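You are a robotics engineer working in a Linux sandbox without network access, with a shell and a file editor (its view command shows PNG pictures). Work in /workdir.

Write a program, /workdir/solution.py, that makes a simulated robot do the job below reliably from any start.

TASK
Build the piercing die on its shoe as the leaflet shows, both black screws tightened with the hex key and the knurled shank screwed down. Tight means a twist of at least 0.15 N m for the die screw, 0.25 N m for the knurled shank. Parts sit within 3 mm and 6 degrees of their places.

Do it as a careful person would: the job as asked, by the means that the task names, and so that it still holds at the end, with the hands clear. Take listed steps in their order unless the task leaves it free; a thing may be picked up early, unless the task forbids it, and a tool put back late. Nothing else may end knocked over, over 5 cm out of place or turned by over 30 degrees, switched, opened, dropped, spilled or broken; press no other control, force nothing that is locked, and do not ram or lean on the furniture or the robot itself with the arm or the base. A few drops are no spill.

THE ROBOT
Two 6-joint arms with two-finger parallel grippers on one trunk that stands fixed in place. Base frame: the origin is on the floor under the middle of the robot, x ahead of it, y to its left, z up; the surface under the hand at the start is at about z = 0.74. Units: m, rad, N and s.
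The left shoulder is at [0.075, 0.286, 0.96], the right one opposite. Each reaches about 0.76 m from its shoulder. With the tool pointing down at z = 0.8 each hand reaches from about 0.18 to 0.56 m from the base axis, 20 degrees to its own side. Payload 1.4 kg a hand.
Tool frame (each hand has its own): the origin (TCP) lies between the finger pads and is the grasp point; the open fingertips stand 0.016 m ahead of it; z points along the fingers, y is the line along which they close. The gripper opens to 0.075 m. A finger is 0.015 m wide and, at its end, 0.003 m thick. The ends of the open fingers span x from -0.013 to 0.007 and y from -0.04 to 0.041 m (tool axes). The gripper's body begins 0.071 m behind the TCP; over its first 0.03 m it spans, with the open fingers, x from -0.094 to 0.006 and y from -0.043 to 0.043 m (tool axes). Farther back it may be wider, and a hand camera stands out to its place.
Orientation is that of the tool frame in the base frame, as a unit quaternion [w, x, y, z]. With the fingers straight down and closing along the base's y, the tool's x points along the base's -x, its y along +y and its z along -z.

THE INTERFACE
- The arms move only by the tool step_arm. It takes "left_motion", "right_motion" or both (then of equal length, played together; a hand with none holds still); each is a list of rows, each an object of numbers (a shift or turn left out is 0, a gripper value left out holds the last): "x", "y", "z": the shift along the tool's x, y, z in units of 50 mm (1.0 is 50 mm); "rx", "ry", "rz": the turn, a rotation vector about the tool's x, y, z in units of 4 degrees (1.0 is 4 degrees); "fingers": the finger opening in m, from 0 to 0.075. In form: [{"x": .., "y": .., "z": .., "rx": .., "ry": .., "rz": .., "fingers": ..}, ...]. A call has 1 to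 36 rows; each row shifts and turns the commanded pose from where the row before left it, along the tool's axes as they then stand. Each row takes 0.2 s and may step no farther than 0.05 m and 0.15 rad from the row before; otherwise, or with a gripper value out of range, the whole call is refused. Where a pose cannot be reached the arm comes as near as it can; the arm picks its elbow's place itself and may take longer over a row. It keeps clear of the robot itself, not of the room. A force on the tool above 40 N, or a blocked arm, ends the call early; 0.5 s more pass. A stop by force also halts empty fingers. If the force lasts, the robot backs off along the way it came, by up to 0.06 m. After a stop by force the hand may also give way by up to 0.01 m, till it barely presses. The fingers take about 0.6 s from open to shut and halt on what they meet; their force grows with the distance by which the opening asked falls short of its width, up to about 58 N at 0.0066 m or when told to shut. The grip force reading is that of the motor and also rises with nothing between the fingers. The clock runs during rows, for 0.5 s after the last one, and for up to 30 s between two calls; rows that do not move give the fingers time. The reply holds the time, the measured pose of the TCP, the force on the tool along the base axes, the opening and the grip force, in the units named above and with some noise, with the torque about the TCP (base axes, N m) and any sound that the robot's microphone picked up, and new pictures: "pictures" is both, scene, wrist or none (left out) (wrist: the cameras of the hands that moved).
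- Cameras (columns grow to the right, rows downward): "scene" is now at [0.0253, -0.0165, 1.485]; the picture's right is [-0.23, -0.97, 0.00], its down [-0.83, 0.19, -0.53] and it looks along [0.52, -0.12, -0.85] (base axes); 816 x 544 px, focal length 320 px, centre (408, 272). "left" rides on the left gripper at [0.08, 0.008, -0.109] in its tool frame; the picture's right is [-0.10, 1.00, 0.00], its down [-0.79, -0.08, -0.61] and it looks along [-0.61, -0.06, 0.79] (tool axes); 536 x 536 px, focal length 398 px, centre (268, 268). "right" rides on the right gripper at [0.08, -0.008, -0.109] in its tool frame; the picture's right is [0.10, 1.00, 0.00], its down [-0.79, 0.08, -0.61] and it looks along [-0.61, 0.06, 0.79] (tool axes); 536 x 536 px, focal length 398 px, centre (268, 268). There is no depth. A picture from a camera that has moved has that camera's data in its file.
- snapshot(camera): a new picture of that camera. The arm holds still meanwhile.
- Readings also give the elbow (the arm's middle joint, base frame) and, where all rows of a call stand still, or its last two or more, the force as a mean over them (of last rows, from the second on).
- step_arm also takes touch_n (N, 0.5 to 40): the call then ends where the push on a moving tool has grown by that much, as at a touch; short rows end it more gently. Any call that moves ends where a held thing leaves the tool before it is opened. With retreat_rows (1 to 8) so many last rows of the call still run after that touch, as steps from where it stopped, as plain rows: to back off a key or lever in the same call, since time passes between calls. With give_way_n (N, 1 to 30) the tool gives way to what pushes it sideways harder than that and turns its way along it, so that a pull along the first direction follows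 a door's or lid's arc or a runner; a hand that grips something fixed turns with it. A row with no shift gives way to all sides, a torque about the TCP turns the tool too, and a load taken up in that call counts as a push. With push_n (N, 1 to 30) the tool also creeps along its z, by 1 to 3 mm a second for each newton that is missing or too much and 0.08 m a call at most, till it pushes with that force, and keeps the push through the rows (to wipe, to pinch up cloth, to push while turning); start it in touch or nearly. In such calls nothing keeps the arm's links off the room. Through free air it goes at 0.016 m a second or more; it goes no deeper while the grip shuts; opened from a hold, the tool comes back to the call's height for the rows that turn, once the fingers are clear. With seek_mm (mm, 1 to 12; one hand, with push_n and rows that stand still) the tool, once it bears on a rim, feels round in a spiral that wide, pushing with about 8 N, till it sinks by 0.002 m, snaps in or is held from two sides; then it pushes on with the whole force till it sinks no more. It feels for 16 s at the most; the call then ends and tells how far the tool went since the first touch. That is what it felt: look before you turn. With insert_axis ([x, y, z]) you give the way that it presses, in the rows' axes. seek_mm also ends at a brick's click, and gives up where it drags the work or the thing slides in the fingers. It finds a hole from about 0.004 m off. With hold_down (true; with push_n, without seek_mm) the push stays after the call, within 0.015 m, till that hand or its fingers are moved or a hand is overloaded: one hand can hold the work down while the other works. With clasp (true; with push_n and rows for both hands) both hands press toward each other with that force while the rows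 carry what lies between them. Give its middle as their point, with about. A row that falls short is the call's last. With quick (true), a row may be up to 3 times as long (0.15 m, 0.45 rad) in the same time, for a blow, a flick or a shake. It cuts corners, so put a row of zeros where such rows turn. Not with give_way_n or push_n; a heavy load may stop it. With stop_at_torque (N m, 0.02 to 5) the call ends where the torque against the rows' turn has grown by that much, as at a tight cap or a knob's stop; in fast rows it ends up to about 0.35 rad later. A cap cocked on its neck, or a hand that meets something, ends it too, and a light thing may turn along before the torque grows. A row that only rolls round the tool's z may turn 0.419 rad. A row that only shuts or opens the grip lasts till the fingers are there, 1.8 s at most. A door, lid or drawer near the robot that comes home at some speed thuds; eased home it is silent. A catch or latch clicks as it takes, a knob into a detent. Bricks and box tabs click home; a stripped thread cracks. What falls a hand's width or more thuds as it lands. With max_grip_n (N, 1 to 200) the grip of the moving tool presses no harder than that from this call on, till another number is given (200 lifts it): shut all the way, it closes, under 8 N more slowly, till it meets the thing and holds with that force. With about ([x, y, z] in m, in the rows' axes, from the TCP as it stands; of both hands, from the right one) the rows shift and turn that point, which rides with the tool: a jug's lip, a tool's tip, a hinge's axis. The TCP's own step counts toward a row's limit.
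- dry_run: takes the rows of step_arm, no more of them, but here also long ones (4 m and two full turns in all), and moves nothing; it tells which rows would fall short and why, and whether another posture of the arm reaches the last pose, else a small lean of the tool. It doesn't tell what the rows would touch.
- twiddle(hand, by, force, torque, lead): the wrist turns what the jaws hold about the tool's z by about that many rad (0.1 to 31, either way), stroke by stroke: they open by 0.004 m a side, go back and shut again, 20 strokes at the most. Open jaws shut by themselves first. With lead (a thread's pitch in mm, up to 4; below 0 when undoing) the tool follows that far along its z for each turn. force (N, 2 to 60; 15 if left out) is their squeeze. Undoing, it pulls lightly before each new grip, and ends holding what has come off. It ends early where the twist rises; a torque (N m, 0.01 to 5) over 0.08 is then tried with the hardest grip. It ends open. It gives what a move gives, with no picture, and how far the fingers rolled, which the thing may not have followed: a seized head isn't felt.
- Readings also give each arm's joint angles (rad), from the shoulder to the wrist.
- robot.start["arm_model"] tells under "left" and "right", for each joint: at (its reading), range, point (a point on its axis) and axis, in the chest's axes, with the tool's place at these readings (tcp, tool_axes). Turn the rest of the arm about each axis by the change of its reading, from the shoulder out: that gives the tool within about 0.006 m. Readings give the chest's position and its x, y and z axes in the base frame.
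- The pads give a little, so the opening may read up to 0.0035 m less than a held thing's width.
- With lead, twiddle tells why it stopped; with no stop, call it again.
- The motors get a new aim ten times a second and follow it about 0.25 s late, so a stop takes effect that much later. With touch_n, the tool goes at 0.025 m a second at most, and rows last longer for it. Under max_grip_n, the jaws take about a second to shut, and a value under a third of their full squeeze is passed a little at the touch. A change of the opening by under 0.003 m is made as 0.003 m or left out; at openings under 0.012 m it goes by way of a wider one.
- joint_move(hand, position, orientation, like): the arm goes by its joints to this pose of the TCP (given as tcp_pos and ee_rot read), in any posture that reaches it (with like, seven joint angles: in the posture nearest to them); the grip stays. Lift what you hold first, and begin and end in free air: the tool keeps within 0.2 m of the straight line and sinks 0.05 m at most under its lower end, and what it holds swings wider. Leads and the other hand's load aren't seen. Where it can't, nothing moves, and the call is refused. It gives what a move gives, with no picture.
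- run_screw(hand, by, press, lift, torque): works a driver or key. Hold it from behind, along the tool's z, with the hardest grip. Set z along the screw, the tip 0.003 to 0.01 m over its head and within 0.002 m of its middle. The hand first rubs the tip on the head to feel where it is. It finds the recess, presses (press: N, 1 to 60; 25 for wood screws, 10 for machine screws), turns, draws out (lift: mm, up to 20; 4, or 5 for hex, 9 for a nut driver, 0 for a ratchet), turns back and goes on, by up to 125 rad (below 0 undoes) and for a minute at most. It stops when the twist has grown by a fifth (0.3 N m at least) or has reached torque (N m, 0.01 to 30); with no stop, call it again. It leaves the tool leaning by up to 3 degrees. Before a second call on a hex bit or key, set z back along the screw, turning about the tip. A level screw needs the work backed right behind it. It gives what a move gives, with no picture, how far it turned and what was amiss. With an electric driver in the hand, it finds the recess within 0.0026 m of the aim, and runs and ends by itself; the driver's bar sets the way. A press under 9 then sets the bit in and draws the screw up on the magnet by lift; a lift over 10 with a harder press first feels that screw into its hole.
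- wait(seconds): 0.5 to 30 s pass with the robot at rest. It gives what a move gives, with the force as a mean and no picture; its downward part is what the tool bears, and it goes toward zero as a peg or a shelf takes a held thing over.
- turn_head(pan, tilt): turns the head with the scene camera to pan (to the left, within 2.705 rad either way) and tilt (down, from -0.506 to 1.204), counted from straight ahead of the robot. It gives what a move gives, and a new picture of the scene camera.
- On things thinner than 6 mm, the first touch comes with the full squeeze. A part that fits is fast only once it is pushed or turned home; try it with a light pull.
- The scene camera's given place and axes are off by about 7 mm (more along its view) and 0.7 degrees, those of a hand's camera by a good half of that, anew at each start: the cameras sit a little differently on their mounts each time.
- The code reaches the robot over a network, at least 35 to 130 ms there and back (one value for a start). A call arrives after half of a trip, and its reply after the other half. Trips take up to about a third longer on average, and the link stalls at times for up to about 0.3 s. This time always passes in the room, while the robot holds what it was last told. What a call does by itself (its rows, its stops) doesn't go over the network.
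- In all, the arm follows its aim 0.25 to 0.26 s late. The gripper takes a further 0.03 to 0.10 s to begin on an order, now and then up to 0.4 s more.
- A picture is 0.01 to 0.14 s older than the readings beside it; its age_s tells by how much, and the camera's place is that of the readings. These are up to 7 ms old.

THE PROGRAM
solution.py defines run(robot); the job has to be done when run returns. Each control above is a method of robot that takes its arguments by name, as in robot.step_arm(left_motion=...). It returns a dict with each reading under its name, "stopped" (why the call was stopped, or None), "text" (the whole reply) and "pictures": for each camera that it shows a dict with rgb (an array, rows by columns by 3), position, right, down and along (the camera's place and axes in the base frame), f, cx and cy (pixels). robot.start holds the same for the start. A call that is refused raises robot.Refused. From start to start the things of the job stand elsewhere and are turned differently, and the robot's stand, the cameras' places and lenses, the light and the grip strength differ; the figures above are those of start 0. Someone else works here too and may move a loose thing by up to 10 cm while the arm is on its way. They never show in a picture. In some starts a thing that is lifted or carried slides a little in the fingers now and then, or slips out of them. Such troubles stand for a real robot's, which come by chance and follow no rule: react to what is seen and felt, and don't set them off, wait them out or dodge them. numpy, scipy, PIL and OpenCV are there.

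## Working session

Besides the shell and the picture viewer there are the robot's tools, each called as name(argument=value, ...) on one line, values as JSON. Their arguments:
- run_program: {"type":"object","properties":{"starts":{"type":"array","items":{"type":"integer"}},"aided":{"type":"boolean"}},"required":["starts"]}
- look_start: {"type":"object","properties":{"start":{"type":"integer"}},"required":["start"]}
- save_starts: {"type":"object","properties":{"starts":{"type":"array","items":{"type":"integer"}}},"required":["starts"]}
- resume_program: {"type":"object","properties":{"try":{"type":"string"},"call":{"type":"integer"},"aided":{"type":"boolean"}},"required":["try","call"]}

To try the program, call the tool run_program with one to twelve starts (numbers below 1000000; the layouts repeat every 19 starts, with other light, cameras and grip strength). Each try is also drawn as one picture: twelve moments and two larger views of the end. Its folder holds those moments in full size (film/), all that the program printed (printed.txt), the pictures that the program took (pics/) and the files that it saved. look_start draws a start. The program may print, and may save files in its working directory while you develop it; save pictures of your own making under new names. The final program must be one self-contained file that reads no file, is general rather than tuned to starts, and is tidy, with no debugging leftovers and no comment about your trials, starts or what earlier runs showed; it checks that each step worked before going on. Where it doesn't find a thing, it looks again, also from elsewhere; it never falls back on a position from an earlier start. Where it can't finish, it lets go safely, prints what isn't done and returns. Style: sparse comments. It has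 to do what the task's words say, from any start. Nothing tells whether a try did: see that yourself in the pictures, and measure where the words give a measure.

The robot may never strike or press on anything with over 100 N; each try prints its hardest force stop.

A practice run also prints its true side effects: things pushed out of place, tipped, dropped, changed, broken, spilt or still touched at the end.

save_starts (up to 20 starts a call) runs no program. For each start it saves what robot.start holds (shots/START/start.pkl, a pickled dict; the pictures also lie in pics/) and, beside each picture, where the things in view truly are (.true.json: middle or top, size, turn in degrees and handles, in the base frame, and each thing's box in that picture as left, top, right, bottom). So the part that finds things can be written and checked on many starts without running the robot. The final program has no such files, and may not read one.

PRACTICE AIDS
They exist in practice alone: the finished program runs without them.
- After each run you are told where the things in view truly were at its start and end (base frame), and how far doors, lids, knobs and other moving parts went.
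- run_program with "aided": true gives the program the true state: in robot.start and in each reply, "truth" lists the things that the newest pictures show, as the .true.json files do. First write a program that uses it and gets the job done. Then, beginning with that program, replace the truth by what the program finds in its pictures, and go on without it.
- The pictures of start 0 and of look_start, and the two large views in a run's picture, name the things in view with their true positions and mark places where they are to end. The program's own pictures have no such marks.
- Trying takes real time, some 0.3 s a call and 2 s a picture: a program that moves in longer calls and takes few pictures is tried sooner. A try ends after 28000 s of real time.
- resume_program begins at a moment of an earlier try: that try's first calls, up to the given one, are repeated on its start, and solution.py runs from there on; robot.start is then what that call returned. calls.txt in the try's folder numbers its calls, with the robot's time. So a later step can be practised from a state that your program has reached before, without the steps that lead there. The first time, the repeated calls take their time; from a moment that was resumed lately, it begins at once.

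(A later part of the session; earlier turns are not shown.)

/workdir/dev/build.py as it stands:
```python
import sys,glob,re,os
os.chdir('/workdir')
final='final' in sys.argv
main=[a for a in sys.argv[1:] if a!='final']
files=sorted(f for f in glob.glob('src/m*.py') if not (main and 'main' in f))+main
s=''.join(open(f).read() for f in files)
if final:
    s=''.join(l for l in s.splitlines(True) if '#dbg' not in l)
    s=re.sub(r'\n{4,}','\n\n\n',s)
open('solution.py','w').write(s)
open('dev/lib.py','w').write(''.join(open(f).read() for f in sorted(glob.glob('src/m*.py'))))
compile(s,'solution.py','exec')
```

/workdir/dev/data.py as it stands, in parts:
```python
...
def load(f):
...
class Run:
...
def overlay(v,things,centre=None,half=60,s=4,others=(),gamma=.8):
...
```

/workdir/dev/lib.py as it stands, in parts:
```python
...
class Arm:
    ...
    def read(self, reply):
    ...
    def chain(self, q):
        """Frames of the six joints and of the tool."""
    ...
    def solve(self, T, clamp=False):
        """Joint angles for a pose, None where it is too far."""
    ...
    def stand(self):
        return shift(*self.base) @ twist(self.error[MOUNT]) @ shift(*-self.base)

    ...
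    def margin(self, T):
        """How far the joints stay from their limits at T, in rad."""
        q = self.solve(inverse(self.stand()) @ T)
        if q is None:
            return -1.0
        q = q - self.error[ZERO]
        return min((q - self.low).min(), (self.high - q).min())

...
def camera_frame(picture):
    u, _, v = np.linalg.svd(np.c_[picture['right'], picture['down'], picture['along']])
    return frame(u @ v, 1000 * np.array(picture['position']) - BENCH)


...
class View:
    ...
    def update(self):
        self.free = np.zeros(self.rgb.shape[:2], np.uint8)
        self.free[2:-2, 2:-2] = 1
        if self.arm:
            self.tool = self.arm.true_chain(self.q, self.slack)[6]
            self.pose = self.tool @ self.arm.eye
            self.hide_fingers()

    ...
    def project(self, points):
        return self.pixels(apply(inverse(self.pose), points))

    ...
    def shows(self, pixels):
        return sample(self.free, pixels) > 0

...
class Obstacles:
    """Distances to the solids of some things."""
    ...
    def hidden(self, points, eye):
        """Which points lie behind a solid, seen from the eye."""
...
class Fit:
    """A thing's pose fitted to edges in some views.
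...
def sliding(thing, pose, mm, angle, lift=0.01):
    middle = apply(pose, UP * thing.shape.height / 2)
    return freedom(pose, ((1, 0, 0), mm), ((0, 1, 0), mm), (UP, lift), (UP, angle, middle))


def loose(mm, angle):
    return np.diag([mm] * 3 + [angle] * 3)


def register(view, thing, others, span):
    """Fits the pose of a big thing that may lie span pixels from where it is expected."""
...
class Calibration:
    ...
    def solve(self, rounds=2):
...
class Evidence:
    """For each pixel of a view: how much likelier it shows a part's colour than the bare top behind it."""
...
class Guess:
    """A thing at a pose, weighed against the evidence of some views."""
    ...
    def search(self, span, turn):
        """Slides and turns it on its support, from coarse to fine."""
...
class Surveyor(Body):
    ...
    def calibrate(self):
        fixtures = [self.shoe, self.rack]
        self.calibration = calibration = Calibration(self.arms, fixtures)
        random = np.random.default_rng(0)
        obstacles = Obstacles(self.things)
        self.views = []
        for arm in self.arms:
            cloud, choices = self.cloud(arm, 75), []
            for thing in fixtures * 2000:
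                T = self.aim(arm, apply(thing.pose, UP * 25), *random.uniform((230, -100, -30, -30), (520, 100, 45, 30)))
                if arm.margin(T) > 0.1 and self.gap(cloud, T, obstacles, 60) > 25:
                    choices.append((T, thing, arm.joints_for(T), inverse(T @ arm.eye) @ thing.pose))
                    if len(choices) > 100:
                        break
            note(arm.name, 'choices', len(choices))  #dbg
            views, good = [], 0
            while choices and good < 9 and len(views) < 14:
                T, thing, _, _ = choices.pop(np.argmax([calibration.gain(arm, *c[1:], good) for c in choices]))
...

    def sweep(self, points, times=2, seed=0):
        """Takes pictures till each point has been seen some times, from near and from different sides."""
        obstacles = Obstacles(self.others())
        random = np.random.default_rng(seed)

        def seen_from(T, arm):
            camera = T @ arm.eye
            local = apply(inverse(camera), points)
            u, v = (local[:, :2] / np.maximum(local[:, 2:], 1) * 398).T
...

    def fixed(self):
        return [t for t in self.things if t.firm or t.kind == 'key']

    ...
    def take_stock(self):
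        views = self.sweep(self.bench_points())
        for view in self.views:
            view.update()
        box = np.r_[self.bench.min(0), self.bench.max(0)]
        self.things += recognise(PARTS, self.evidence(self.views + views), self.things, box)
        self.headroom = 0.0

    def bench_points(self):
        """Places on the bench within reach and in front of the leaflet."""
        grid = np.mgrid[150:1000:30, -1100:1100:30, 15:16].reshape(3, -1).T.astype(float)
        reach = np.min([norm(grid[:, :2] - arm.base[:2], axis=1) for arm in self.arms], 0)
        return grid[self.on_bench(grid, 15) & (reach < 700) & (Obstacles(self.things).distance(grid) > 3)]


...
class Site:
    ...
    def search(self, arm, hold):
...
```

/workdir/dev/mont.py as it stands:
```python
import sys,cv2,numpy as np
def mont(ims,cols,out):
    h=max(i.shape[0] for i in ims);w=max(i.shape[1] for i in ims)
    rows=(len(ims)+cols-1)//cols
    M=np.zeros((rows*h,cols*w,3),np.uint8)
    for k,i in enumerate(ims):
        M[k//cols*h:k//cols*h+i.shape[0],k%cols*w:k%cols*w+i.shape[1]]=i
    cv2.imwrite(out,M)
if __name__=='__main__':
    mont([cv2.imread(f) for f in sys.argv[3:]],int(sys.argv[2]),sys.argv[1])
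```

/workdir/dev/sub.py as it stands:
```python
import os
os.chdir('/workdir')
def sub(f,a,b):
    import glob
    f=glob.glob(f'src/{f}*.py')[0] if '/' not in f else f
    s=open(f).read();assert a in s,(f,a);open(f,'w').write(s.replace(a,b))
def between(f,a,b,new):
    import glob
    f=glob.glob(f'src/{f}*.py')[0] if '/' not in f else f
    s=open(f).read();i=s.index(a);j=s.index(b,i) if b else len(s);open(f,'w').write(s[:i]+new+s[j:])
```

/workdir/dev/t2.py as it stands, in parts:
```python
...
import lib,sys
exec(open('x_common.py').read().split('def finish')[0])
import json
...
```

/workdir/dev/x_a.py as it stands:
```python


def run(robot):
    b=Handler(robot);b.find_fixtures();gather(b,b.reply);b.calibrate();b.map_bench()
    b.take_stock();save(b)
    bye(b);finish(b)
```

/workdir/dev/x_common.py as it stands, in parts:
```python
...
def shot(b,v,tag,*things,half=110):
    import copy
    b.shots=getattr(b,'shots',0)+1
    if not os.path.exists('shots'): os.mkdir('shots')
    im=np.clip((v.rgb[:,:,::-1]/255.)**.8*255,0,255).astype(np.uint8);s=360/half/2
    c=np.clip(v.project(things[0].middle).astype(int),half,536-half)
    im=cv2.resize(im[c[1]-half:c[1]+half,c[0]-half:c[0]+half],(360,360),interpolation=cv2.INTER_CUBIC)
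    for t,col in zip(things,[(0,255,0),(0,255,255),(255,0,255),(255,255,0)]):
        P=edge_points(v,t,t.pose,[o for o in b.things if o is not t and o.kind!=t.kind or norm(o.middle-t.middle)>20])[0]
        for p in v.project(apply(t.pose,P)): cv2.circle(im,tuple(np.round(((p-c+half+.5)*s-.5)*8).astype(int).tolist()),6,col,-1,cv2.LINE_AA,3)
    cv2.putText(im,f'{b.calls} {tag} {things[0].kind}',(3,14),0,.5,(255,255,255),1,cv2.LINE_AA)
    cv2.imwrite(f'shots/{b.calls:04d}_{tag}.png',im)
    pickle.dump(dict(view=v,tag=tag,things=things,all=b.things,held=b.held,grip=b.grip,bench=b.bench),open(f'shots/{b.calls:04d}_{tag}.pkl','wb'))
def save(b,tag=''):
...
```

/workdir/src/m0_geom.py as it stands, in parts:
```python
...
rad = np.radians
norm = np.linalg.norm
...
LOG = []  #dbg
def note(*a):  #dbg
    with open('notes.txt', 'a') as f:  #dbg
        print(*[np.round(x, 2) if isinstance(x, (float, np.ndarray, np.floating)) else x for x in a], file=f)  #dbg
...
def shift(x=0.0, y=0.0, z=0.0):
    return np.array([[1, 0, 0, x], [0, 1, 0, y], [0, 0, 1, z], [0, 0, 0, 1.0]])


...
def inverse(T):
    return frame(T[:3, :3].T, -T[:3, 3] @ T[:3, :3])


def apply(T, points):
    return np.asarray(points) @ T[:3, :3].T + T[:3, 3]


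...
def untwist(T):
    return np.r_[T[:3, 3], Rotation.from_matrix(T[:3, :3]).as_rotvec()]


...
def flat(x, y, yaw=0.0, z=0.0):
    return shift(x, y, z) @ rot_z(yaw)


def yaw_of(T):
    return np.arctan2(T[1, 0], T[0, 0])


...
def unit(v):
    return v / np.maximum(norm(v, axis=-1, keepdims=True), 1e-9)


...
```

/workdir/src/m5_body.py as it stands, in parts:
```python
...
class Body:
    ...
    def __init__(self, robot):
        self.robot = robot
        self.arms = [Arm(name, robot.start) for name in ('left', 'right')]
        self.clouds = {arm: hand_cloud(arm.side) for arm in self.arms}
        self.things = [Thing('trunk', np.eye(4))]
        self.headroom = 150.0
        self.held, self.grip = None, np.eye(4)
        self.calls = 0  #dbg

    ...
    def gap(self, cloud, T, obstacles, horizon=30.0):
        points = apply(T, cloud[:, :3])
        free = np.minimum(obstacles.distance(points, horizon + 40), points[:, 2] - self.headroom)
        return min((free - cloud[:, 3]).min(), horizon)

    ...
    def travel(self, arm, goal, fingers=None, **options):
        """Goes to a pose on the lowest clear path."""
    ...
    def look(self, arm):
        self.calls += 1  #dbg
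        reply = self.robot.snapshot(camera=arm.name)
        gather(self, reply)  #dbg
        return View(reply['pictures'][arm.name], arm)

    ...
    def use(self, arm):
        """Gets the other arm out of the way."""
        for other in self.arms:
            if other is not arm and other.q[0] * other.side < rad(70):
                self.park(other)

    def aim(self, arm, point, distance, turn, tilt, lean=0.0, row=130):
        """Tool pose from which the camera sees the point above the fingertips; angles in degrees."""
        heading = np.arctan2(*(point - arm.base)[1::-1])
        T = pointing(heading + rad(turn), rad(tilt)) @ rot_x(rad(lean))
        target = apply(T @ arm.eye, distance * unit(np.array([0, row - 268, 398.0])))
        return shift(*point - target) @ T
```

```bash
cd /workdir; grep -v sight runs/014_start1/notes.txt; grep -E "part|state|resid" runs/014_start0/notes.txt
```

```text
  overview grey [ 457. -113.] 90.01 0.72
  overview cream [433. 166.] 90.01 0.85
  overview red [ 574. -494.] 90.01 0.52
  overview cream [ 688. -197.] 4.0 0.87
left choices 101
right choices 101
  tight path -8.6 right [320.13 118.26 223.05] [ 148.86 -164.92  249.51] 9.4
left [-0.07  0.4  -0.44  0.87 -1.01  2.97  0.06  0.18  0.35  1.18  0.01] [-0.12  1.87  1.87] [ 0.16 -1.03] [-5.34  0.05 -7.48] [0.06 0.43 0.08]
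right [-0.51  0.05  0.07  1.76  0.66 -0.09  0.05  0.18  0.3   1.03  0.06] [ 0.87 -1.99  1.71] [-0.02 -0.57] [-1.28 -0.65  8.79] [ 0.01  0.04 -0.12]
resid [0.25 0.44 0.29 0.24 0.1  0.07 1.49] [array([ 449.13, -113.01,   89.83]), array([431.72, 167.09,  89.72])]
  overview grey [ 457. -113.] 90.01 0.72
  overview cream [433. 166.] 90.01 0.85
  overview red [ 562. -497.] 90.01 0.54
  overview cream [ 679. -203.] 2.0 0.91
sweep 571 24 57 33
  part plate [ 351.93 -178.31    9.  ] 0 1.9 19925 7.82
  part block [ 345.75 -333.1     8.  ] 0 2.12 10409 7.66
  part shank [644.15  86.69  19.06] 108 2.16 4712 7.92
  part spring [ 526.11 -290.41   25.  ] 0 2.04 3509 7.86
  part spring [ 583.16 -163.78   25.  ] 0 1.93 3428 8.0
  part bush [ 339.02 -595.92   13.5 ] 0 2.1 2374 4.28
  part bush [ 469.56 -380.4    13.5 ] 0 1.96 2343 7.64
  part button [649.55 174.57  12.5 ] 0 1.76 1143 7.98
  part button [366.96  20.81  12.5 ] 0 1.39 778 8.0
  part pin [ 530.55 -483.89   17.5 ] 0 4.72 656 0.92
  part punch [ 263.67 -121.17   23.5 ] 0 2.14 738 6.19
  part punch [346.53 -25.02  23.5 ] 0 2.12 724 7.98
  part pin [562.96  45.69  17.5 ] 0 2.88 445 7.85
  part screw [589.34 -96.44   6.13] 81 1.55 684 7.92
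  part screw [562.16  93.78   6.13] 81 1.29 589 8.0
  part pillar [488.72 168.31  61.  ] 0 1.13 499 5.68
  part pillar [486.97 217.31  61.  ] 0 0.86 390 6.2
resid [0.52 0.62 0.6  0.18 0.12 0.09 2.94] [array([ 507.77, -163.63,   90.01]), array([490.11, 115.92,  89.91])]
  part plate [ 388.24 -369.99    9.  ] 0 1.92 17022 7.66
  part block [ 560.   -337.68    8.  ] 0 1.88 8950 7.89
  part shank [363.59 -58.89  19.06] 108 2.2 3967 7.39
  part spring [ 610.14 -256.67   25.  ] 0 2.11 3680 7.05
  part spring [ 366.79 -237.42   25.  ] 0 1.71 2724 7.34
  part bush [ 380.23 -485.97   13.5 ] 0 1.94 2153 7.89
  part bush [ 405.21 -544.98   13.5 ] 0 1.87 2100 7.97
  part button [640.24  52.87  12.5 ] 0 1.74 1108 8.0
  part button [358.09 135.06  12.5 ] 0 1.42 828 7.82
  part pillar [546.7  166.32  61.  ] 0 2.14 963 6.34
  part pillar [545.11 114.82  61.  ] 0 1.91 866 6.26
  part punch [498.5  287.97  23.5 ] 0 2.16 757 8.0
  part pin [ 592.19 -521.81    5.  ] 90 1.85 689 3.23
  part punch [460.35 -44.03  23.5 ] 0 1.83 617 7.58
  part pin [639.21 -72.1   17.5 ] 0 2.56 395 7.9
  part screw [ 357.76 -147.41    6.13] 81 1.34 609 8.0
  part screw [379.81  68.73   6.13] 81 1.31 582 7.98
```

```bash
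cd /workdir; PYTHONPATH=dev python - <<'E'
from sub import *
between('m6',"    def sweep(","    def fixed(",'''    def sweep(self, points, times=1.5, arms=None):
        """Takes pictures till each point has been seen some times, from near and from different sides."""
        obstacles = Obstacles(self.others())
        choices, worth, rays = [], [], []
        for arm in arms or self.arms:
            cloud = self.cloud(arm, 75)
            for point in points[self.random.integers(len(points), size=min(500, 150 + 5 * len(points)))]:
                T = self.aim(arm, point, *self.random.uniform((200, -80, -25, -15), (440, 80, 35, 15)))
                if arm.margin(T) > 0.05 and self.gap(cloud, T, obstacles) > 15:
                    camera = T @ arm.eye
                    local = apply(inverse(camera), points)
                    u, v = (local[:, :2] / np.maximum(local[:, 2:], 1) * 398).T
                    clear = (abs(u) < 235) & (v > -235) & ((v < -75) | (abs(u) < 70) & (v < 100))
                    clear &= ~obstacles.hidden(points, camera[:3, 3])
                    choices.append((arm, T))
                    rays.append(unit(camera[:3, 3] - points))
                    worth.append(clear * np.clip(4 * rays[-1][:, 2] - 1.6, 0, 1)
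                                 * np.interp(norm(local, axis=1), (200, 380, 520), (1, 0.8, 0)))
        worth, rays = np.array(worth), np.array(rays)
        need, chosen = np.full(len(points), float(times)), []
        while choices and len(chosen) < 36:
            gains = (worth * np.minimum(need, 1)).sum(1)
            best = gains.argmax()
            if gains[best] < 0.1 + len(points) / 160:
                break
            chosen.append(choices[best])
            need = np.maximum(need - worth[best], 0)
            worth = worth * np.where(((rays * rays[best]).sum(2) > 0.94) & (worth[best] > 0.3), 0.15, 1)
            worth[best] = 0
        views = []
        for arm, T in sorted(chosen, key=lambda c: (c[0].side, c[0].solve(c[1], True)[0])):
            self.use(arm)
            self.travel(arm, T, fingers=75, rest=1)
            views.append(self.look(arm))
            LOG.append(('pic', arm.name, 'sweep', views[-1].rgb, arm.q, arm.slack, arm.width))  #dbg
        note('sweep', len(points), len(views), (need > 0.5).sum(), (need >= times).sum())  #dbg
        return views

    def locate_key(self):
        around = apply(self.stand.pose, [(x, y, z) for x, z in ((-35, 126), (35, 126), (-40, 20), (40, 20)) for y in (-20, 20)])
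        views = self.sweep(around, 2.5)
        others = self.others(self.key, self.stand)
        evidence = [Evidence(view, self.bench, others) for view in views]
        for thing, span in ((self.key, 32), (self.stand, 16)):
            guess = Guess(thing.kind, thing.pose, evidence, others).search(span, rad(8))
            pose = guess.thing.pose
            fit = Fit(views, thing, pose, sliding(thing, pose, 3, 0.05, 1), others)
            note(thing.kind, guess.quality, guess.cover, fit.share, pose[:3, 3] - thing.pose[:3, 3], fit.pose[:3, 3], yaw_of(fit.pose) * 57.3)  #dbg
            self.stand.pose = flat(*fit.pose[:2, 3], yaw_of(self.shoe.pose))
            thing.pose = fit.pose
            others.append(thing)
        for view in views: shot(self, view, 'key', self.key, self.stand, half=200)  #dbg
        return views

''')
sub('m6',"""        views = self.sweep(self.bench_points())
""","""        views = self.locate_key() + self.sweep(self.bench_points())
""")
sub('m6',"        random = np.random.default_rng(0)\n","")
sub('m6',"*random.uniform((230","*self.random.uniform((230")
sub('m5',"        self.headroom = 150.0\n","        self.headroom = 150.0\n        self.random = np.random.default_rng(0)\n")
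sub('dev/x_common.py',"KIND=","""import sys,types
_m=types.ModuleType('lib');_m.__dict__.update(globals());sys.modules['lib']=_m
for _c in list(globals().values()):
    if isinstance(_c,type) and _c.__module__=='<run_path>': _c.__module__='lib'
KIND=""")
sub('dev/x_common.py',"f'shots/{b.calls:04d}_{tag}.png'","f'shots/{b.calls:04d}_{b.shots:03d}_{tag}.png'")
sub('dev/x_common.py',"f'shots/{b.calls:04d}_{tag}.pkl'","f'shots/{b.calls:04d}_{b.shots:03d}_{tag}.pkl'")
sub('dev/t2.py',"exec(open('x_common.py').read().split('def finish')[0])","exec('KIND='+open('x_common.py').read().split('KIND=')[1].split('def finish')[0])")
E
cat > dev/sh.py <<'E'
import sys,glob,cv2
from mont import mont
d=sorted(glob.glob(f'/workdir/runs/{sys.argv[1]}'))[-1];pat=sys.argv[2] if len(sys.argv)>2 else '';lo,hi=(int(a) for a in sys.argv[3:5]) if len(sys.argv)>4 else (0,1e9)
F=[f for f in sorted(glob.glob(d+'/shots/*.png')) if any(p in f.split('/')[-1] for p in pat.split(',')) and lo<=int(f.split('/')[-1][:4])<=hi][:16]
mont([cv2.imread(f) for f in F],4 if len(F)>6 or len(F)==4 else min(3,len(F)),'/workdir/v/a.png');print(len(F))
E
python dev/build.py dev/x_common.py dev/x_a.py
```

```text
(no output)
```

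run_program(starts=[1])

```text
start 1: the program ran to its end; ended at 239 s after 114 calls; force stops 0; side effects: none; picture: runs/015_start1/film.png
truly, at the start (base frame, m): guide pillar middle [0.493, 0.22, 0.801], turned -90.0 degrees; dowel pin middle [0.571, 0.049, 0.757], turned -74.0 degrees; die button middle [0.655, 0.178, 0.752], turned 39.0 degrees; die spring middle [0.592, -0.161, 0.765], turned 62.0 degrees; punch middle [0.355, -0.022, 0.764], turned 161.0 degrees; guide pillar middle [0.493, 0.17, 0.801], turned -90.0 degrees; dowel pin middle [0.605, 0.137, 0.757], turned 37.0 degrees; die button middle [0.375, 0.023, 0.752], turned -173.0 degrees; die spring middle [0.535, -0.288, 0.765], turned 70.0 degrees; guide bush middle [0.48, -0.378, 0.753], turned -77.0 degrees; punch middle [0.273, -0.118, 0.764], turned -120.0 degrees; die block middle [0.356, -0.33, 0.748], turned 153.0 degrees; punch plate middle [0.361, -0.175, 0.749], turned 80.0 degrees; die screw middle [0.599, -0.094, 0.745], turned 7.0 degrees; die screw middle [0.57, 0.097, 0.745], turned -115.0 degrees; knurled shank middle [0.651, 0.09, 0.759], turned 116.0 degrees
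truly, at the end (base frame, m): guide bush middle [0.35, -0.593, 0.753], turned 149.0 degrees
```

```bash
cd /workdir; grep -E "part|state|key|stand|sweep" runs/015_start1/notes.txt | grep -v sight; python dev/sh.py 015_start1
```

```text
sweep 8 5 0 0
key 1.34 4.43 0.41 [-3.   2.5  0. ] [ 558.38 -493.92    5.45] 89.72
stand 1.78 4.24 0.41 [-1.  -0.5  0. ] [ 559.13 -493.74    0.51] 90.0
sweep 570 29 90 22
  part plate [ 352.23 -178.12    9.  ] 0 1.83 18993 7.66
  part block [ 345.96 -332.91    8.  ] 0 2.17 10160 7.59
  part shank [641.94  88.88  19.06] 108 2.25 4532 7.89
  part spring [ 583.48 -163.07   25.  ] 0 1.9 3411 7.95
  part spring [ 526.43 -289.59   25.  ] 0 1.93 3332 7.85
  part bush [ 471.35 -381.14   13.5 ] 0 1.91 2251 8.0
  part bush [ 338.75 -595.76   13.5 ] 0 1.64 1904 7.37
  part button [647.58 176.52  12.5 ] 0 1.61 1057 8.0
  part button [368.07  20.76  12.5 ] 0 1.55 839 8.0
  part punch [347.18 -24.55  23.5 ] 0 2.06 698 7.96
  part punch [ 263.89 -120.55   23.5 ] 0 2.06 697 7.13
  part pillar [487.49 218.14  61.  ] 0 1.55 692 6.06
  part pin [598.34 135.47  17.5 ] 0 2.58 392 7.77
  part screw [563.35  95.36   6.13] 81 1.38 622 8.0
  part screw [589.13 -96.72   6.13] 81 1.32 576 8.0
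  part pin [562.75  48.26  17.5 ] 0 2.1 326 8.0
  part pillar [488.7  166.64  61.  ] 0 0.69 297 4.1
== state 111 
5
```

View /workdir/v/a.png

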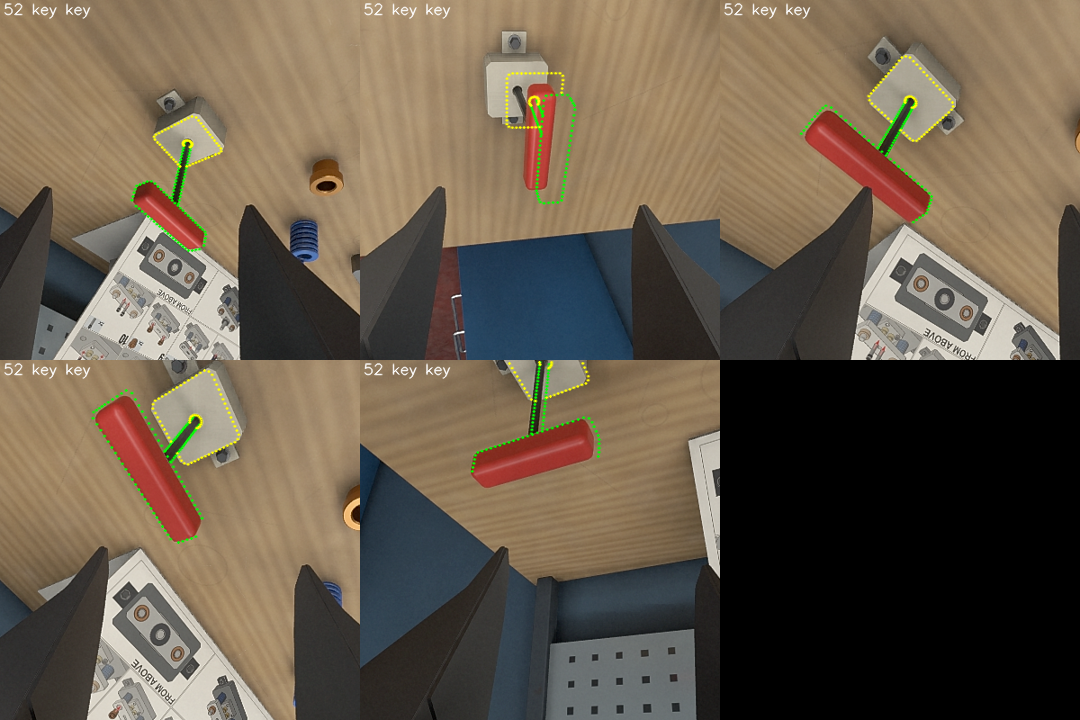

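```bash
cd /workdir/dev; export OMP_NUM_THREADS=1 OPENBLAS_NUM_THREADS=1; cat > c1.py <<'E'
from data import *
import json
r=Run('015_start1')
F=sorted(f for f in glob.glob('../runs/015_start1/pics/*.json') if 'scene' not in f and not '/000' in f)
print(len(F),len(r.pics))
for f,l in zip(F,r.pics):
    j=json.load(open(f));a=r.arms[l[1]]
    d=untwist(inverse(a.chain(l[4])[6]@a.mount)@camera_frame(j))
    if norm(d[:3])>.4 or 40<int(f.split('/')[-1][:3])<54: print(f[-14:],d*[1,1,1,57,57,57],np.degrees(l[4]),j.get('age_s'))
E
python c1.py; sed -n 40,53p ../runs/015_start1/calls.txt | tr '\n' ';'; grep -n -E "stop|tight" ../runs/015_start1/notes.txt
```

```text
52 52
/007_left.json [ 0.03 -0.49 -0.25 -0.01  0.06 -0.11] [-39.72  38.25  58.57  62.82  -9.22  -0.19] 0.038
/009_left.json [-0.48 -0.42 -0.16  0.13  0.14 -0.09] [-12.17  -7.88 120.86  42.43  -7.06   1.48] 0.034
/012_left.json [-0.89 -0.05  0.37  0.26  0.15 -0.08] [-25.06  20.99  86.92  67.55  10.5   96.82] 0.039
/017_left.json [-0.12 -0.64 -0.26  0.12  0.03 -0.2 ] [-71.41  42.47  58.16  68.47  38.15  71.28] 0.048
/020_left.json [-0.3  -1.07 -0.37 -0.08  0.15  0.05] [-34.43  29.91  70.68  79.95  14.9  -79.53] 0.028
/023_left.json [-0.72 -0.14 -0.12  0.15  0.11 -0.05] [-32.01  49.92  47.68  68.51 -18.1   74.69] 0.028
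/025_left.json [ 0.13 -0.62 -0.07  0.03 -0.02 -0.16] [-74.63 -36.22 140.5   60.72  42.1   63.01] 0.043
/028_left.json [-0.31 -0.6  -0.73  0.    0.11 -0.05] [-34.73  53.1   36.13  75.52 -20.3  -61.92] 0.05
032_right.json [ 0.03 -0.45 -0.63 -0.06  0.04 -0.02] [ 8.07 36.38 60.97 81.31 19.76  2.42] 0.026
038_right.json [ 1.75 -0.43 -0.56  0.02  0.33  0.04] [ 73.58  32.07  79.29  43.49 -31.3   83.17] 0.052
041_right.json [-0.29 -0.07  0.3   0.    0.09 -0.12] [ 82.91 -40.32 130.66  70.47 -38.76 -72.53] 0.05
043_right.json [ 2.2  -1.46  0.07  0.01  0.23  0.04] [ 54.2   34.79  76.32  69.81 -31.44  67.88] 0.023
046_right.json [ 0.1  -0.01 -1.1   0.15  0.18 -0.01] [  2.07 -29.04 136.11  38.66  22.15  48.41] 0.047
048_right.json [ 0.03  0.94  1.72 -0.05  0.12  0.01] [  50.69   25.84   79.66   70.99  -29.02 -109.9 ] 0.039
051_right.json [ 1.44  0.   -0.62  0.05  0.16  0.06] [23.21 47.8  50.44 71.09 40.58 80.52] 0.023
055_right.json [-0.14  0.99  0.1  -0.1   0.15 -0.05] [  5.96  33.31  73.73  70.33  21.87 -57.77] 0.038
059_right.json [ 0.35 -1.03 -0.63  0.05  0.02 -0.01] [-37.88  42.9   50.28  70.29  20.31  81.45] 0.054
062_right.json [ 1.02  0.78  1.66 -0.14  0.13  0.05] [-20.65  44.04  41.36  79.96  -3.5  -71.27] 0.026
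064_right.json [-0.1  -0.7  -0.21  0.04  0.14  0.02] [-17.53  36.22  67.3   61.79   2.87  58.38] 0.054
067_right.json [ 0.65 -1.06 -0.54  0.12  0.13  0.04] [-15.81  36.51  65.97  58.9    2.38  71.66] 0.048
069_right.json [-0.44  0.44  0.73 -0.02  0.07 -0.05] [-15.13  30.76  69.25  48.42  -4.12  -9.9 ] 0.026
072_right.json [ 0.94  1.56  0.97 -0.13  0.1   0.04] [-46.52  16.31  91.14  82.08   6.24 -50.95] 0.032
074_right.json [ 0.17 -0.55 -0.3   0.05  0.09  0.05] [-44.62  34.91  63.49  71.81  22.48  71.34] 0.025
077_right.json [-0.42 -0.19  0.48 -0.06  0.04  0.08] [-41.58  33.31  65.56  80.24 -11.57  23.86] 0.043
079_right.json [-0.32  1.02  1.75 -0.11 -0.04 -0.08] [-29.6   32.82  71.89  45.06 -11.19  -8.54] 0.039
081_right.json [-0.35 -0.5  -0.4  -0.    0.08 -0.07] [-25.3   32.53  65.49  59.94  15.71  45.84] 0.047
084_right.json [ 0.73  0.55  1.84 -0.13  0.14 -0.05] [-25.28  44.22  54.49  76.79 -24.23 -67.32] 0.031
088_right.json [-0.19 -0.32 -0.18  0.01  0.1  -0.05] [-7.95 18.18 86.46 51.71 11.88 22.11] 0.05
091_right.json [-0.48 -0.69  0.2   0.    0.03  0.01] [ -7.16   3.28 103.42  74.27  -6.57  18.6 ] 0.044
093_right.json [-0.48  0.01  1.22 -0.09  0.06 -0.06] [  1.72  16.2   94.17  43.2  -21.32 -23.83] 0.045
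095_right.json [ 0.09  0.14  1.62 -0.06 -0.02 -0.01] [  6.95  28.85  76.72  77.84 -21.25 -69.44] 0.041
100_right.json [-0.37  0.04  1.03 -0.13  0.04 -0.04] [ 29.62 -22.93 123.12  75.02 -22.67 -55.46] 0.038
102_right.json [-0.22  0.42  0.33 -0.09  0.03 -0.04] [ 29.78  50.33  38.59  72.01  -3.33 -50.61] 0.047
105_right.json [ 0.55 -0.63 -0.87  0.1   0.13 -0.  ] [35.68 58.5  28.11 65.94  9.19 30.7 ] 0.049
107_right.json [ 0.78 -1.47  0.09 -0.01  0.02  0.02] [ 37.89  19.68  87.78  70.5  -14.29  14.  ] 0.021
109_right.json [-0.12 -0.74 -0.46 -0.12  0.1   0.03] [ 43.42  35.1   68.58  76.88  14.7  -39.07] 0.052
111_right.json [-0.12 -0.69 -0.27  0.03  0.11 -0.04] [ 53.86 -20.38 117.12  70.95 -18.3  -26.8 ] 0.047
114_right.json [ 1.79 -0.18 -0.82  0.03  0.06  0.04] [59.98 26.69 80.49 42.73 15.08 32.04] 0.034
/118_left.json [-0.28 -0.29  0.1  -0.01  0.1  -0.1 ] [-54.85  22.59  79.68  56.03   0.8   45.35] 0.032
/120_left.json [-0.17 -0.58 -0.48  0.03  0.08 -0.14] [-38.49  27.2   80.03  63.04   0.59 -13.97] 0.028
/122_left.json [ 0.11 -0.87  0.   -0.1   0.13 -0.02] [-33.23  45.64  50.48  62.07   5.09 -27.42] 0.033
/124_left.json [-0.51 -0.29  0.2   0.21  0.07 -0.09] [-23.3  -29.28 134.21  57.38  27.85  76.12] 0.025
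/131_left.json [ 0.14 -0.46  0.18  0.01  0.03 -0.05] [ -1.81   7.24 109.44  66.1  -11.    -7.91] 0.039
/133_left.json [-0.71 -0.09  0.42  0.21  0.11  0.05] [13.62 11.22 89.95 67.98  2.52 36.18] 0.037
/136_left.json [ 0.03 -0.83 -0.25 -0.01  0.12 -0.07] [ 18.11  39.1   55.88  68.84 -22.57 -67.67] 0.05
/138_left.json [-0.56 -0.1   0.06  0.08  0.1  -0.14] [ 40.5   19.1   91.71  64.94 -14.18 -13.75] 0.051
40 100.8 s step_arm;41 100.8 s snapshot;42 104.4 s step_arm;43 110.4 s step_arm;44 110.4 s snapshot;45 116.7 s step_arm;46 116.7 s snapshot;47 121.9 s step_arm;48 121.9 s snapshot;49 123.7 s step_arm;50 123.8 s snapshot;51 127.3 s step_arm;52 127.4 s snapshot;53 131.4 s step_arm;19:  tight path -7.8 right [319.59 119.38 223.27] [ 149.84 -164.21  249.51] 10.2
```

```bash
cd /workdir/dev; export OMP_NUM_THREADS=1 OPENBLAS_NUM_THREADS=1; cat > c2.py <<'E'
from data import *
import json,sys
r=Run(sys.argv[1])
for a in r.arms.values(): e=a.error;print(np.degrees(e[:11]), e[11:14], np.degrees(e[14:16]), e[17:20], np.degrees(e[20:]))
for i,l in enumerate(r.pics):
    v=r.view(l)
    if l[1]=='left': continue
    for k in('stand','block','plate','shoe'):
        t=r.thing(k)
        if v.shows(v.project(apply(t.pose,t.shape.skin))).mean()>.8 and norm(v.pose[:3,3]-t.middle)<450:
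            f=register(v,t,[o for o in r.things if o is not t],30)
            if f.share>.5: print(i,k,np.degrees(l[4]).round(),round(f.share,2),f.pose[:3,3]-t.pose[:3,3],np.degrees(untwist(f.pose@inverse(t.pose))[3:]))
E
python c2.py 015_start1
```

```text
[-0.07  0.44 -0.48  0.45 -0.99  3.02  0.07  0.28  0.46  1.56  0.  ] [-0.19  2.41  3.62] [ 0.18 -1.07] [-4.82 -0.2  -7.25] [-0.04  0.25  0.05]
[-0.42  0.24 -0.19  1.8   0.67 -0.16  0.03  0.21  0.26  1.19  0.06] [ 0.83 -2.46  1.58] [ 0.01 -0.59] [-1.18 -0.57  8.96] [ 0.06 -0.   -0.09]
9 shoe [ 8. 36. 61. 81. 20.  2.] 0.93 [-0.55 -0.42 -0.44] [0.06 0.43 0.05]
10 shoe [ 13.  28.  78.  66.  15. -18.] 0.88 [-0.    0.95  0.41] [-0.05 -0.12  0.08]
12 plate [ 83. -40. 131.  70. -39. -73.] 0.73 [0.13 0.91 0.75] [ 0.1  -0.58  0.05]
13 plate [ 54.  35.  76.  70. -31.  68.] 0.96 [-0.08  1.37  2.25] [ 0.62 -0.   -0.04]
13 shoe [ 54.  35.  76.  70. -31.  68.] 0.98 [-0.45 -0.07 -0.01] [-0.36  0.44  0.07]
14 shoe [  2. -29. 136.  39.  22.  48.] 0.71 [-0.62 -0.    0.33] [-0.12  0.03  0.01]
15 plate [  51.   26.   80.   71.  -29. -110.] 0.75 [-0.82  2.79  2.68] [0.46 0.13 0.  ]
15 shoe [  51.   26.   80.   71.  -29. -110.] 0.73 [-0.38  0.07  0.86] [ 0.12  0.14 -0.08]
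17 plate [  6.  33.  74.  70.  22. -58.] 0.97 [-0.14  1.02  1.33] [ 0.51  0.95 -0.19]
17 shoe [  6.  33.  74.  70.  22. -58.] 1.0 [-0.09 -0.11  0.11] [ 0.11  0.72 -0.03]
18 stand [-38.  43.  50.  70.  20.  81.] 0.86 [ -8.13 -11.03  11.76] [-3.39 -3.77 -2.21]
19 stand [-21.  44.  41.  80.  -4. -71.] 0.59 [-16.2   13.74   4.18] [5.44 0.02 0.52]
20 stand [-18.  36.  67.  62.   3.  58.] 0.76 [-0.16 -0.77  4.11] [-1.41 -6.09 -0.35]
21 stand [-16.  37.  66.  59.   2.  72.] 0.64 [-0.74 -2.35  5.33] [-3.74 -4.3  -0.37]
24 stand [-45.  35.  63.  72.  22.  71.] 0.85 [-6.7  -7.99  4.78] [-1.86 -4.09 -1.91]
29 stand [-24.  45.  50.  72.  13.  24.] 0.85 [0.46 0.73 2.98] [-0.08 -7.07  0.06]
31 block [ -7.   3. 103.  74.  -7.  19.] 0.9 [-1.27 -0.8   0.47] [-0.33  0.23 -0.51]
32 stand [  2.  16.  94.  43. -21. -24.] 0.87 [-10.82  12.2   10.54] [ 2.36 -3.25  2.24]
33 stand [  7.  29.  77.  78. -21. -69.] 0.95 [-12.34  20.44  13.68] [ 1.87 -1.76  0.61]
35 block [ 30. -23. 123.  75. -23. -55.] 0.65 [-0.45 -0.25  0.57] [ 0.05 -0.25 -0.33]
38 shoe [ 38.  20.  88.  70. -14.  14.] 0.8 [-0.72 -0.88  0.58] [-0.28 -0.06  0.07]
40 block [ 54. -20. 117.  71. -18. -27.] 0.66 [0.33 0.91 1.93] [-0.19 -0.03 -0.39]
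40 plate [ 54. -20. 117.  71. -18. -27.] 0.71 [1.18 1.13 0.06] [ 0.35 -1.28  0.63]
```

```bash
cd /workdir/dev; export OMP_NUM_THREADS=1 OPENBLAS_NUM_THREADS=1; cat > c3.py <<'E'
from data import *
import json,sys
for f in sorted(glob.glob('../shots/*/pics/*.true.json')):
    for t in json.load(open(f))['things']:
        if 'key' in t['name']: print(f,t)
r=Run('015_start1');V=[r.view(i) for i in (18,19,20,21,22,24,29,32,33)]
for k in('stand','key'):
  t=r.thing(k);p=t.pose
  for z in(0,8,16):
    q=shift(-z*.7,z*.3,z)@p
    f=Fit(V,t,q,loose(10,.05),[r.thing('key')] if k=='stand' else [],(20,14,10,6,4,2,2));print(k,f.share,f.pose[:3,3],f.pose[:3,2])
mont([overlay(v,[r.thing('stand'),r.thing('key')],s=1)[::1,::1] for v in V[:2]+V[-2:]],2,'../v/a.png')
E
python c3.py
```

```text
../shots/10/pics/000_left.true.json {'name': 'red hex key', 'centre': [0.618, -0.49, 0.805], 'size': [0.08, 0.018, 0.118], 'yaw': -90.0, 'tilt': 0, 'foot_top_z': [0.746, 0.864]}
../shots/10/pics/000_right.true.json {'name': 'red hex key', 'centre': [0.618, -0.49, 0.805], 'size': [0.08, 0.018, 0.118], 'yaw': -90.0, 'tilt': 0, 'foot_top_z': [0.746, 0.864]}
../shots/10/pics/000_scene.true.json {'name': 'red hex key', 'centre': [0.618, -0.49, 0.805], 'size': [0.08, 0.018, 0.118], 'yaw': -90.0, 'tilt': 0, 'foot_top_z': [0.746, 0.864], 'box': [571, 204, 587, 231]}
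../shots/12/pics/000_left.true.json {'name': 'red hex key', 'centre': [0.618, -0.44, 0.805], 'size': [0.08, 0.018, 0.118], 'yaw': -90.0, 'tilt': 0, 'foot_top_z': [0.746, 0.864]}
../shots/12/pics/000_right.true.json {'name': 'red hex key', 'centre': [0.618, -0.44, 0.805], 'size': [0.08, 0.018, 0.118], 'yaw': -90.0, 'tilt': 0, 'foot_top_z': [0.746, 0.864]}
../shots/12/pics/000_scene.true.json {'name': 'red hex key', 'centre': [0.618, -0.44, 0.805], 'size': [0.08, 0.018, 0.118], 'yaw': -90.0, 'tilt': 0, 'foot_top_z': [0.746, 0.864], 'box': [558, 202, 587, 225]}
../shots/16/pics/000_left.true.json {'name': 'red hex key', 'centre': [0.468, -0.19, 0.805], 'size': [0.08, 0.018, 0.118], 'yaw': -90.0, 'tilt': 0, 'foot_top_z': [0.746, 0.864]}
../shots/16/pics/000_right.true.json {'name': 'red hex key', 'centre': [0.468, -0.19, 0.805], 'size': [0.08, 0.018, 0.118], 'yaw': -90.0, 'tilt': 0, 'foot_top_z': [0.746, 0.864], 'box': [0, 287, 12, 373]}
../shots/16/pics/000_scene.true.json {'name': 'red hex key', 'centre': [0.468, -0.19, 0.805], 'size': [0.08, 0.018, 0.118], 'yaw': -90.0, 'tilt': 0, 'foot_top_z': [0.746, 0.864]}
../shots/8/pics/000_left.true.json {'name': 'red hex key', 'centre': [0.568, -0.39, 0.805], 'size': [0.08, 0.018, 0.118], 'yaw': -90.0, 'tilt': 0, 'foot_top_z': [0.746, 0.864]}
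../shots/8/pics/000_right.true.json {'name': 'red hex key', 'centre': [0.568, -0.39, 0.805], 'size': [0.08, 0.018, 0.118], 'yaw': -90.0, 'tilt': 0, 'foot_top_z': [0.746, 0.864], 'box': [242, 301, 311, 374]}
../shots/8/pics/000_scene.true.json {'name': 'red hex key', 'centre': [0.568, -0.39, 0.805], 'size': [0.08, 0.018, 0.118], 'yaw': -90.0, 'tilt': 0, 'foot_top_z': [0.746, 0.864], 'box': [579, 210, 620, 242]}
stand 0.375 [ 562.25 -493.12   -1.57] [-0.14 -0.02  0.99]
stand 0.3805147058823529 [ 562.19 -493.09   -1.55] [-0.14 -0.02  0.99]
stand 0.39444444444444443 [ 561.96 -493.13   -1.5 ] [-0.14 -0.02  0.99]
key 0.4448236632536974 [ 556.62 -494.54    3.22] [0.03 0.02 1.  ]
key 0.45051194539249145 [ 556.57 -494.61    3.26] [0.03 0.02 1.  ]
key 0.44141069397042093 [ 556.53 -494.57    3.25] [0.03 0.02 1.  ]
```

View /workdir/v/a.png

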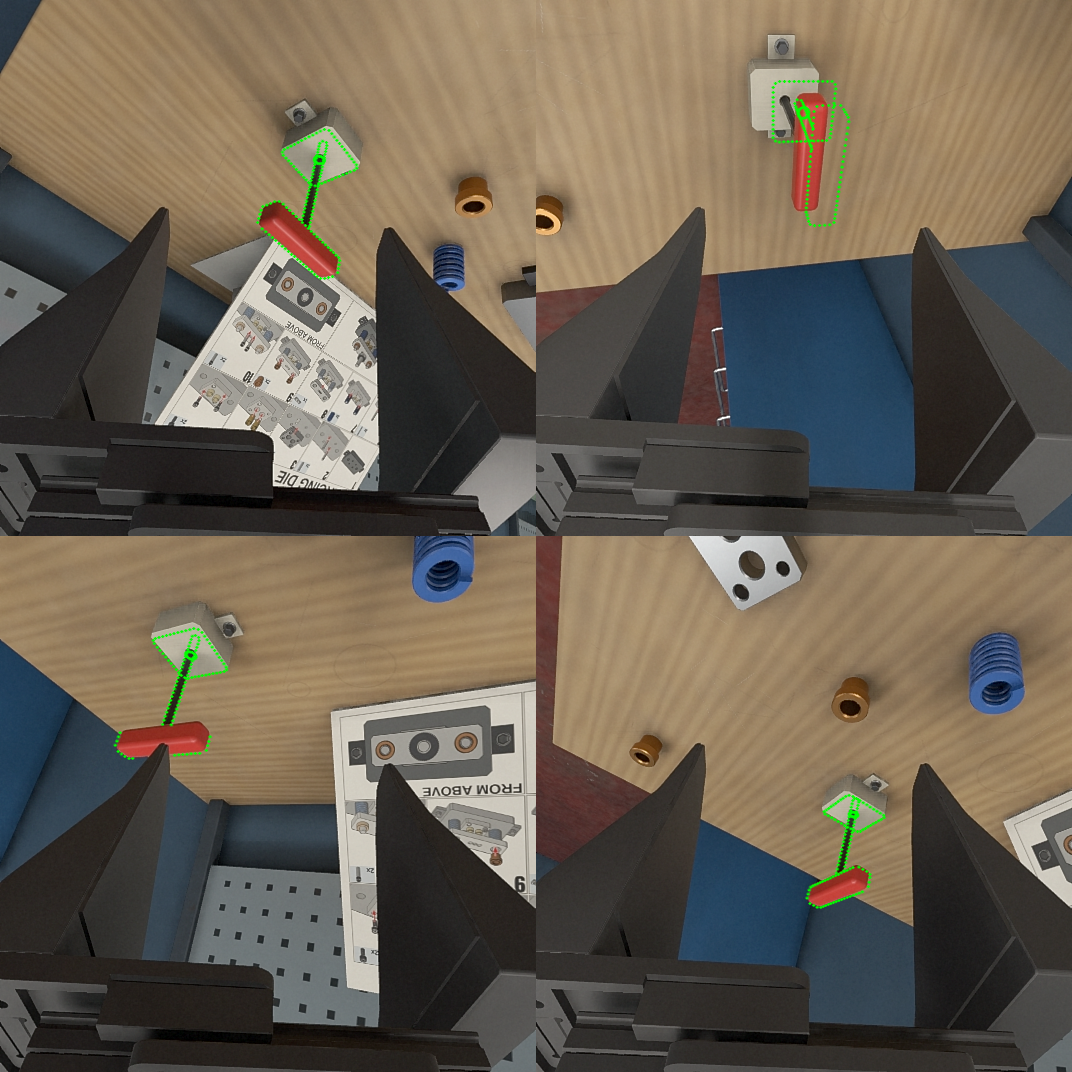

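```bash
cd /workdir/dev; export OMP_NUM_THREADS=1 OPENBLAS_NUM_THREADS=1; python - <<'E'
from data import *
r=Run('015_start1')
m=r.d['start']['arm_model']['right']
for k,v in m.items():
    if isinstance(v,list) and isinstance(v[0],dict):
        for j in v: print(j)
    else: print(k,v)
print(r.d['start']['right_joint angles'],r.arms['right'].q)
E
cat kin.py | head -30; cat ../runs/015_start1/pics/062_right.json
```

```text
at [0.27768, 0.22811, 0.0, 1.63764, 1.27043, 1.56451, 0.27245]
range [[-2.58309, 3.01942], [-1.53589, 2.05949], [0.0, 0.0], [0.03491, 3.05433], [-1.53589, 1.53589], [0.03491, 3.10669], [-2.05949, 2.05949]]
point [[0.06, -0.3, -0.0409], [0.0792, -0.2945, 0.0], [0.0792, -0.2945, 0.0], [0.1366, -0.2781, 0.2572], [0.3789, -0.2091, 0.2433], [0.4172, -0.1982, 0.1696], [0.3794, -0.2087, 0.134]]
axis [[0.0, 0.0, 1.0], [-0.2742, 0.9617, 0.0], [0.0, 0.0, 0.0], [-0.2742, 0.9617, 0.0], [-0.2742, 0.9617, 0.0], [-0.9617, -0.2742, -0.0054], [0.0035, 0.0074, -1.0]]
slides [False, False, False, False, False, False, False]
tcp [0.3358, -0.208, 0.0029]
tool_axes [[-1.0, -0.0053, -0.0035], [-0.0053, 1.0, 0.0074], [0.0035, 0.0074, -1.0]]
[0.278, 0.229, 0.0, 1.637, 1.271, 1.564, 0.272] [ 0.28  0.23  1.64  1.27  0.01 -0.27]
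import numpy as np
from scipy.spatial.transform import Rotation as Rot
DOWN=np.diag([-1.,1,-1])
def Rx(a): c,s=np.cos(a),np.sin(a); return np.array([[1,0,0],[0,c,-s],[0,s,c]])
def Ry(a): c,s=np.cos(a),np.sin(a); return np.array([[c,0,s],[0,1,0],[-s,0,c]])
def Rz(a): c,s=np.cos(a),np.sin(a); return np.array([[c,-s,0],[s,c,0],[0,0,1]])
def q2R(q): return Rot.from_quat([q[1],q[2],q[3],q[0]]).as_matrix()
def R2q(R):
    q=Rot.from_matrix(R).as_quat(); return [q[3],q[0],q[1],q[2]]
SIDE={'left':1,'right':-1}
LO=np.array([-2.583,-1.536,0.035,-1.536,0.035,-2.059]);HI=np.array([3.019,2.059,3.054,1.536,3.107,2.059])
WRIST=np.array([0.044,0,0.1663])
FORE=np.hypot(0.245,0.06);FA=np.arctan2(0.245,0.06)
def fk(h,q):
    s=SIDE[h]
    R=Rz(-s*q[0]);p=np.array([0.06,0.3*s,0.96])+R@[0.02,0,0]
    R=R@Ry(q[1]);p=p+R@[0,0,0.264]
    R=R@Ry(q[2]-np.pi/2);p=p+R@[0.245,0,0.06]
    R=R@Ry(q[3]-np.pi/2);p=p+R@[0,0,-0.074]
    R=R@Rx(s*(q[4]-np.pi/2))@Rz(s*q[5])@DOWN
    return p+R@WRIST,R
def ik(h,p,R):
    s=SIDE[h]
    w=p-R@WRIST-[0.06,0.3*s,0.96]
    az=np.arctan2(w[1],w[0])
    M=Rz(-az)@R@DOWN
    pitch=np.arctan2(M[0,2],M[2,2]);a=np.arcsin(np.clip(-M[1,2],-1,1));roll=np.arctan2(M[1,0],M[1,1])
    r=np.hypot(w[0],w[1])-0.02+0.074*np.sin(pitch);z=w[2]+0.074*np.cos(pitch)
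    d=np.hypot(r,z)
    c=(d*d-0.264**2-FORE**2)/(2*0.264*FORE)
{"position": [0.5034, -0.3497, 1.0841], "right": [0.976, 0.0704, 0.2061], "down": [-0.1017, -0.6897, 0.717], "along": [0.1926, -0.7207, -0.666], "f": 397.9, "cx": 268.0, "cy": 268.0, "age_s": 0.026}
```

```bash
cd /workdir/dev; export OMP_NUM_THREADS=1 OPENBLAS_NUM_THREADS=1; python - <<'E'
from data import *
r=Run('015_start1')
for i in (18,19,20,21,22,24,29,32,33): v=r.view(i);print(i,v.pose[:3,3],unit(np.array([559,-494,25])-v.pose[:3,3]),v.tool[:3,3],v.slack)
V=[r.view(i) for i in (19,22,20,29)]
mont([overlay(v,[t for t in r.things if t.kind in('stand','key','bush','spring','block')],s=1)[:400] for v in V],2,'../v/a.png')
E
```

```text
18 [ 383.67 -671.76  284.36] [ 0.49  0.49 -0.72] [ 464.72 -598.64  218.29] -1.0
19 [ 497.81 -357.75  339.02] [ 0.18 -0.39 -0.9 ] [ 521.19 -444.61  248.52] -1.0
20 [ 414.3  -525.1   280.26] [ 0.49  0.11 -0.87] [ 486.2  -469.22  190.88] -1.0
21 [ 452.72 -534.35  290.28] [ 0.37  0.14 -0.92] [ 514.6  -469.27  199.65] -1.0
22 [ 418.18 -394.85  283.56] [ 0.45 -0.32 -0.83] [ 526.9  -435.06  230.22] -1.0
24 [ 296.1  -655.15  277.33] [ 0.66  0.4  -0.63] [ 389.4  -594.61  214.8 ] -1.0
29 [ 388.72 -495.55  278.93] [ 0.56  0.01 -0.83] [ 486.93 -470.95  201.28] -1.0
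32 [ 360.07 -281.28  263.21] [ 0.53 -0.57 -0.63] [ 463.38 -335.27  211.33] -1.0
33 [ 381.21 -186.39  277.43] [ 0.41 -0.71 -0.58] [ 419.93 -281.24  201.37] -1.0
```

View /workdir/v/a.png

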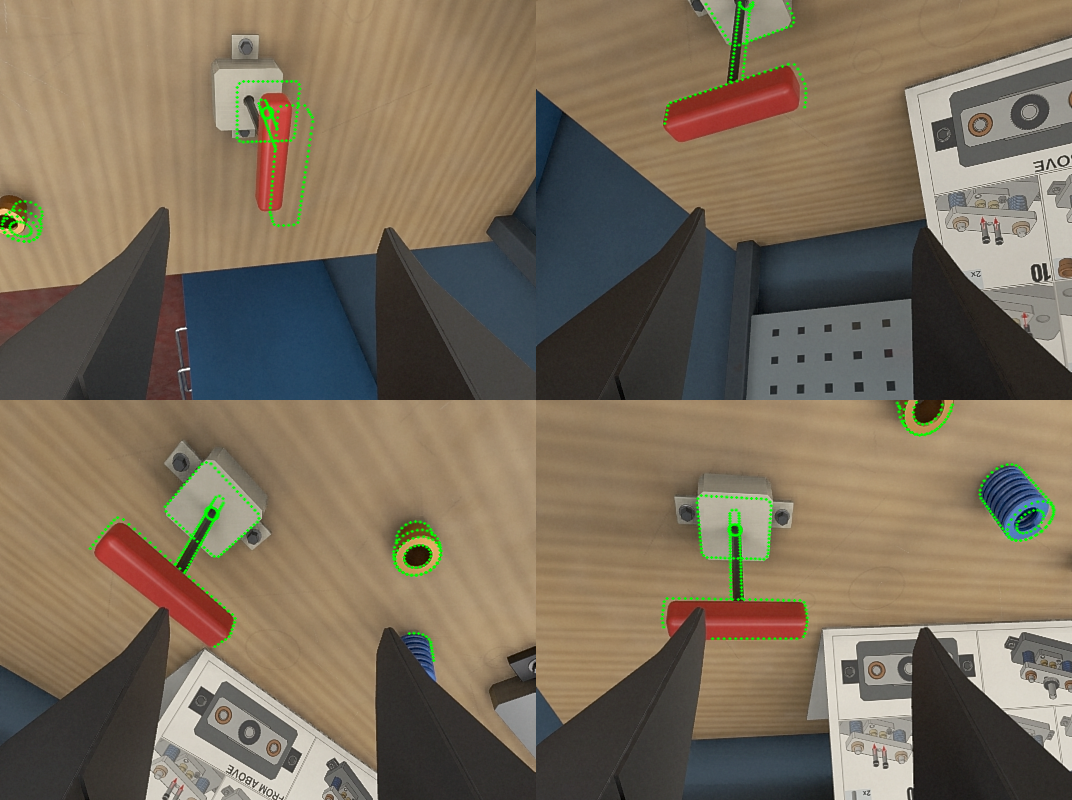

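```bash
cd /workdir; cat > dev/x_b.py <<'E'


def run(robot):
    print(robot.start['text'][:900])
    r=robot.snapshot(camera='right');print(r['pictures']['right']['position'])
    r=robot.wait(seconds=2);print(r['right_joint angles'],r['right_tcp_pos'],r['right_contact_force'],r['right_elbow'])
    r=robot.snapshot(camera='right');print(r['pictures']['right']['position'])
    robot.turn_head(pan=2.6,tilt=-0.4)
E
python dev/build.py dev/x_common.py dev/x_b.py
```

```text
(no output)
```

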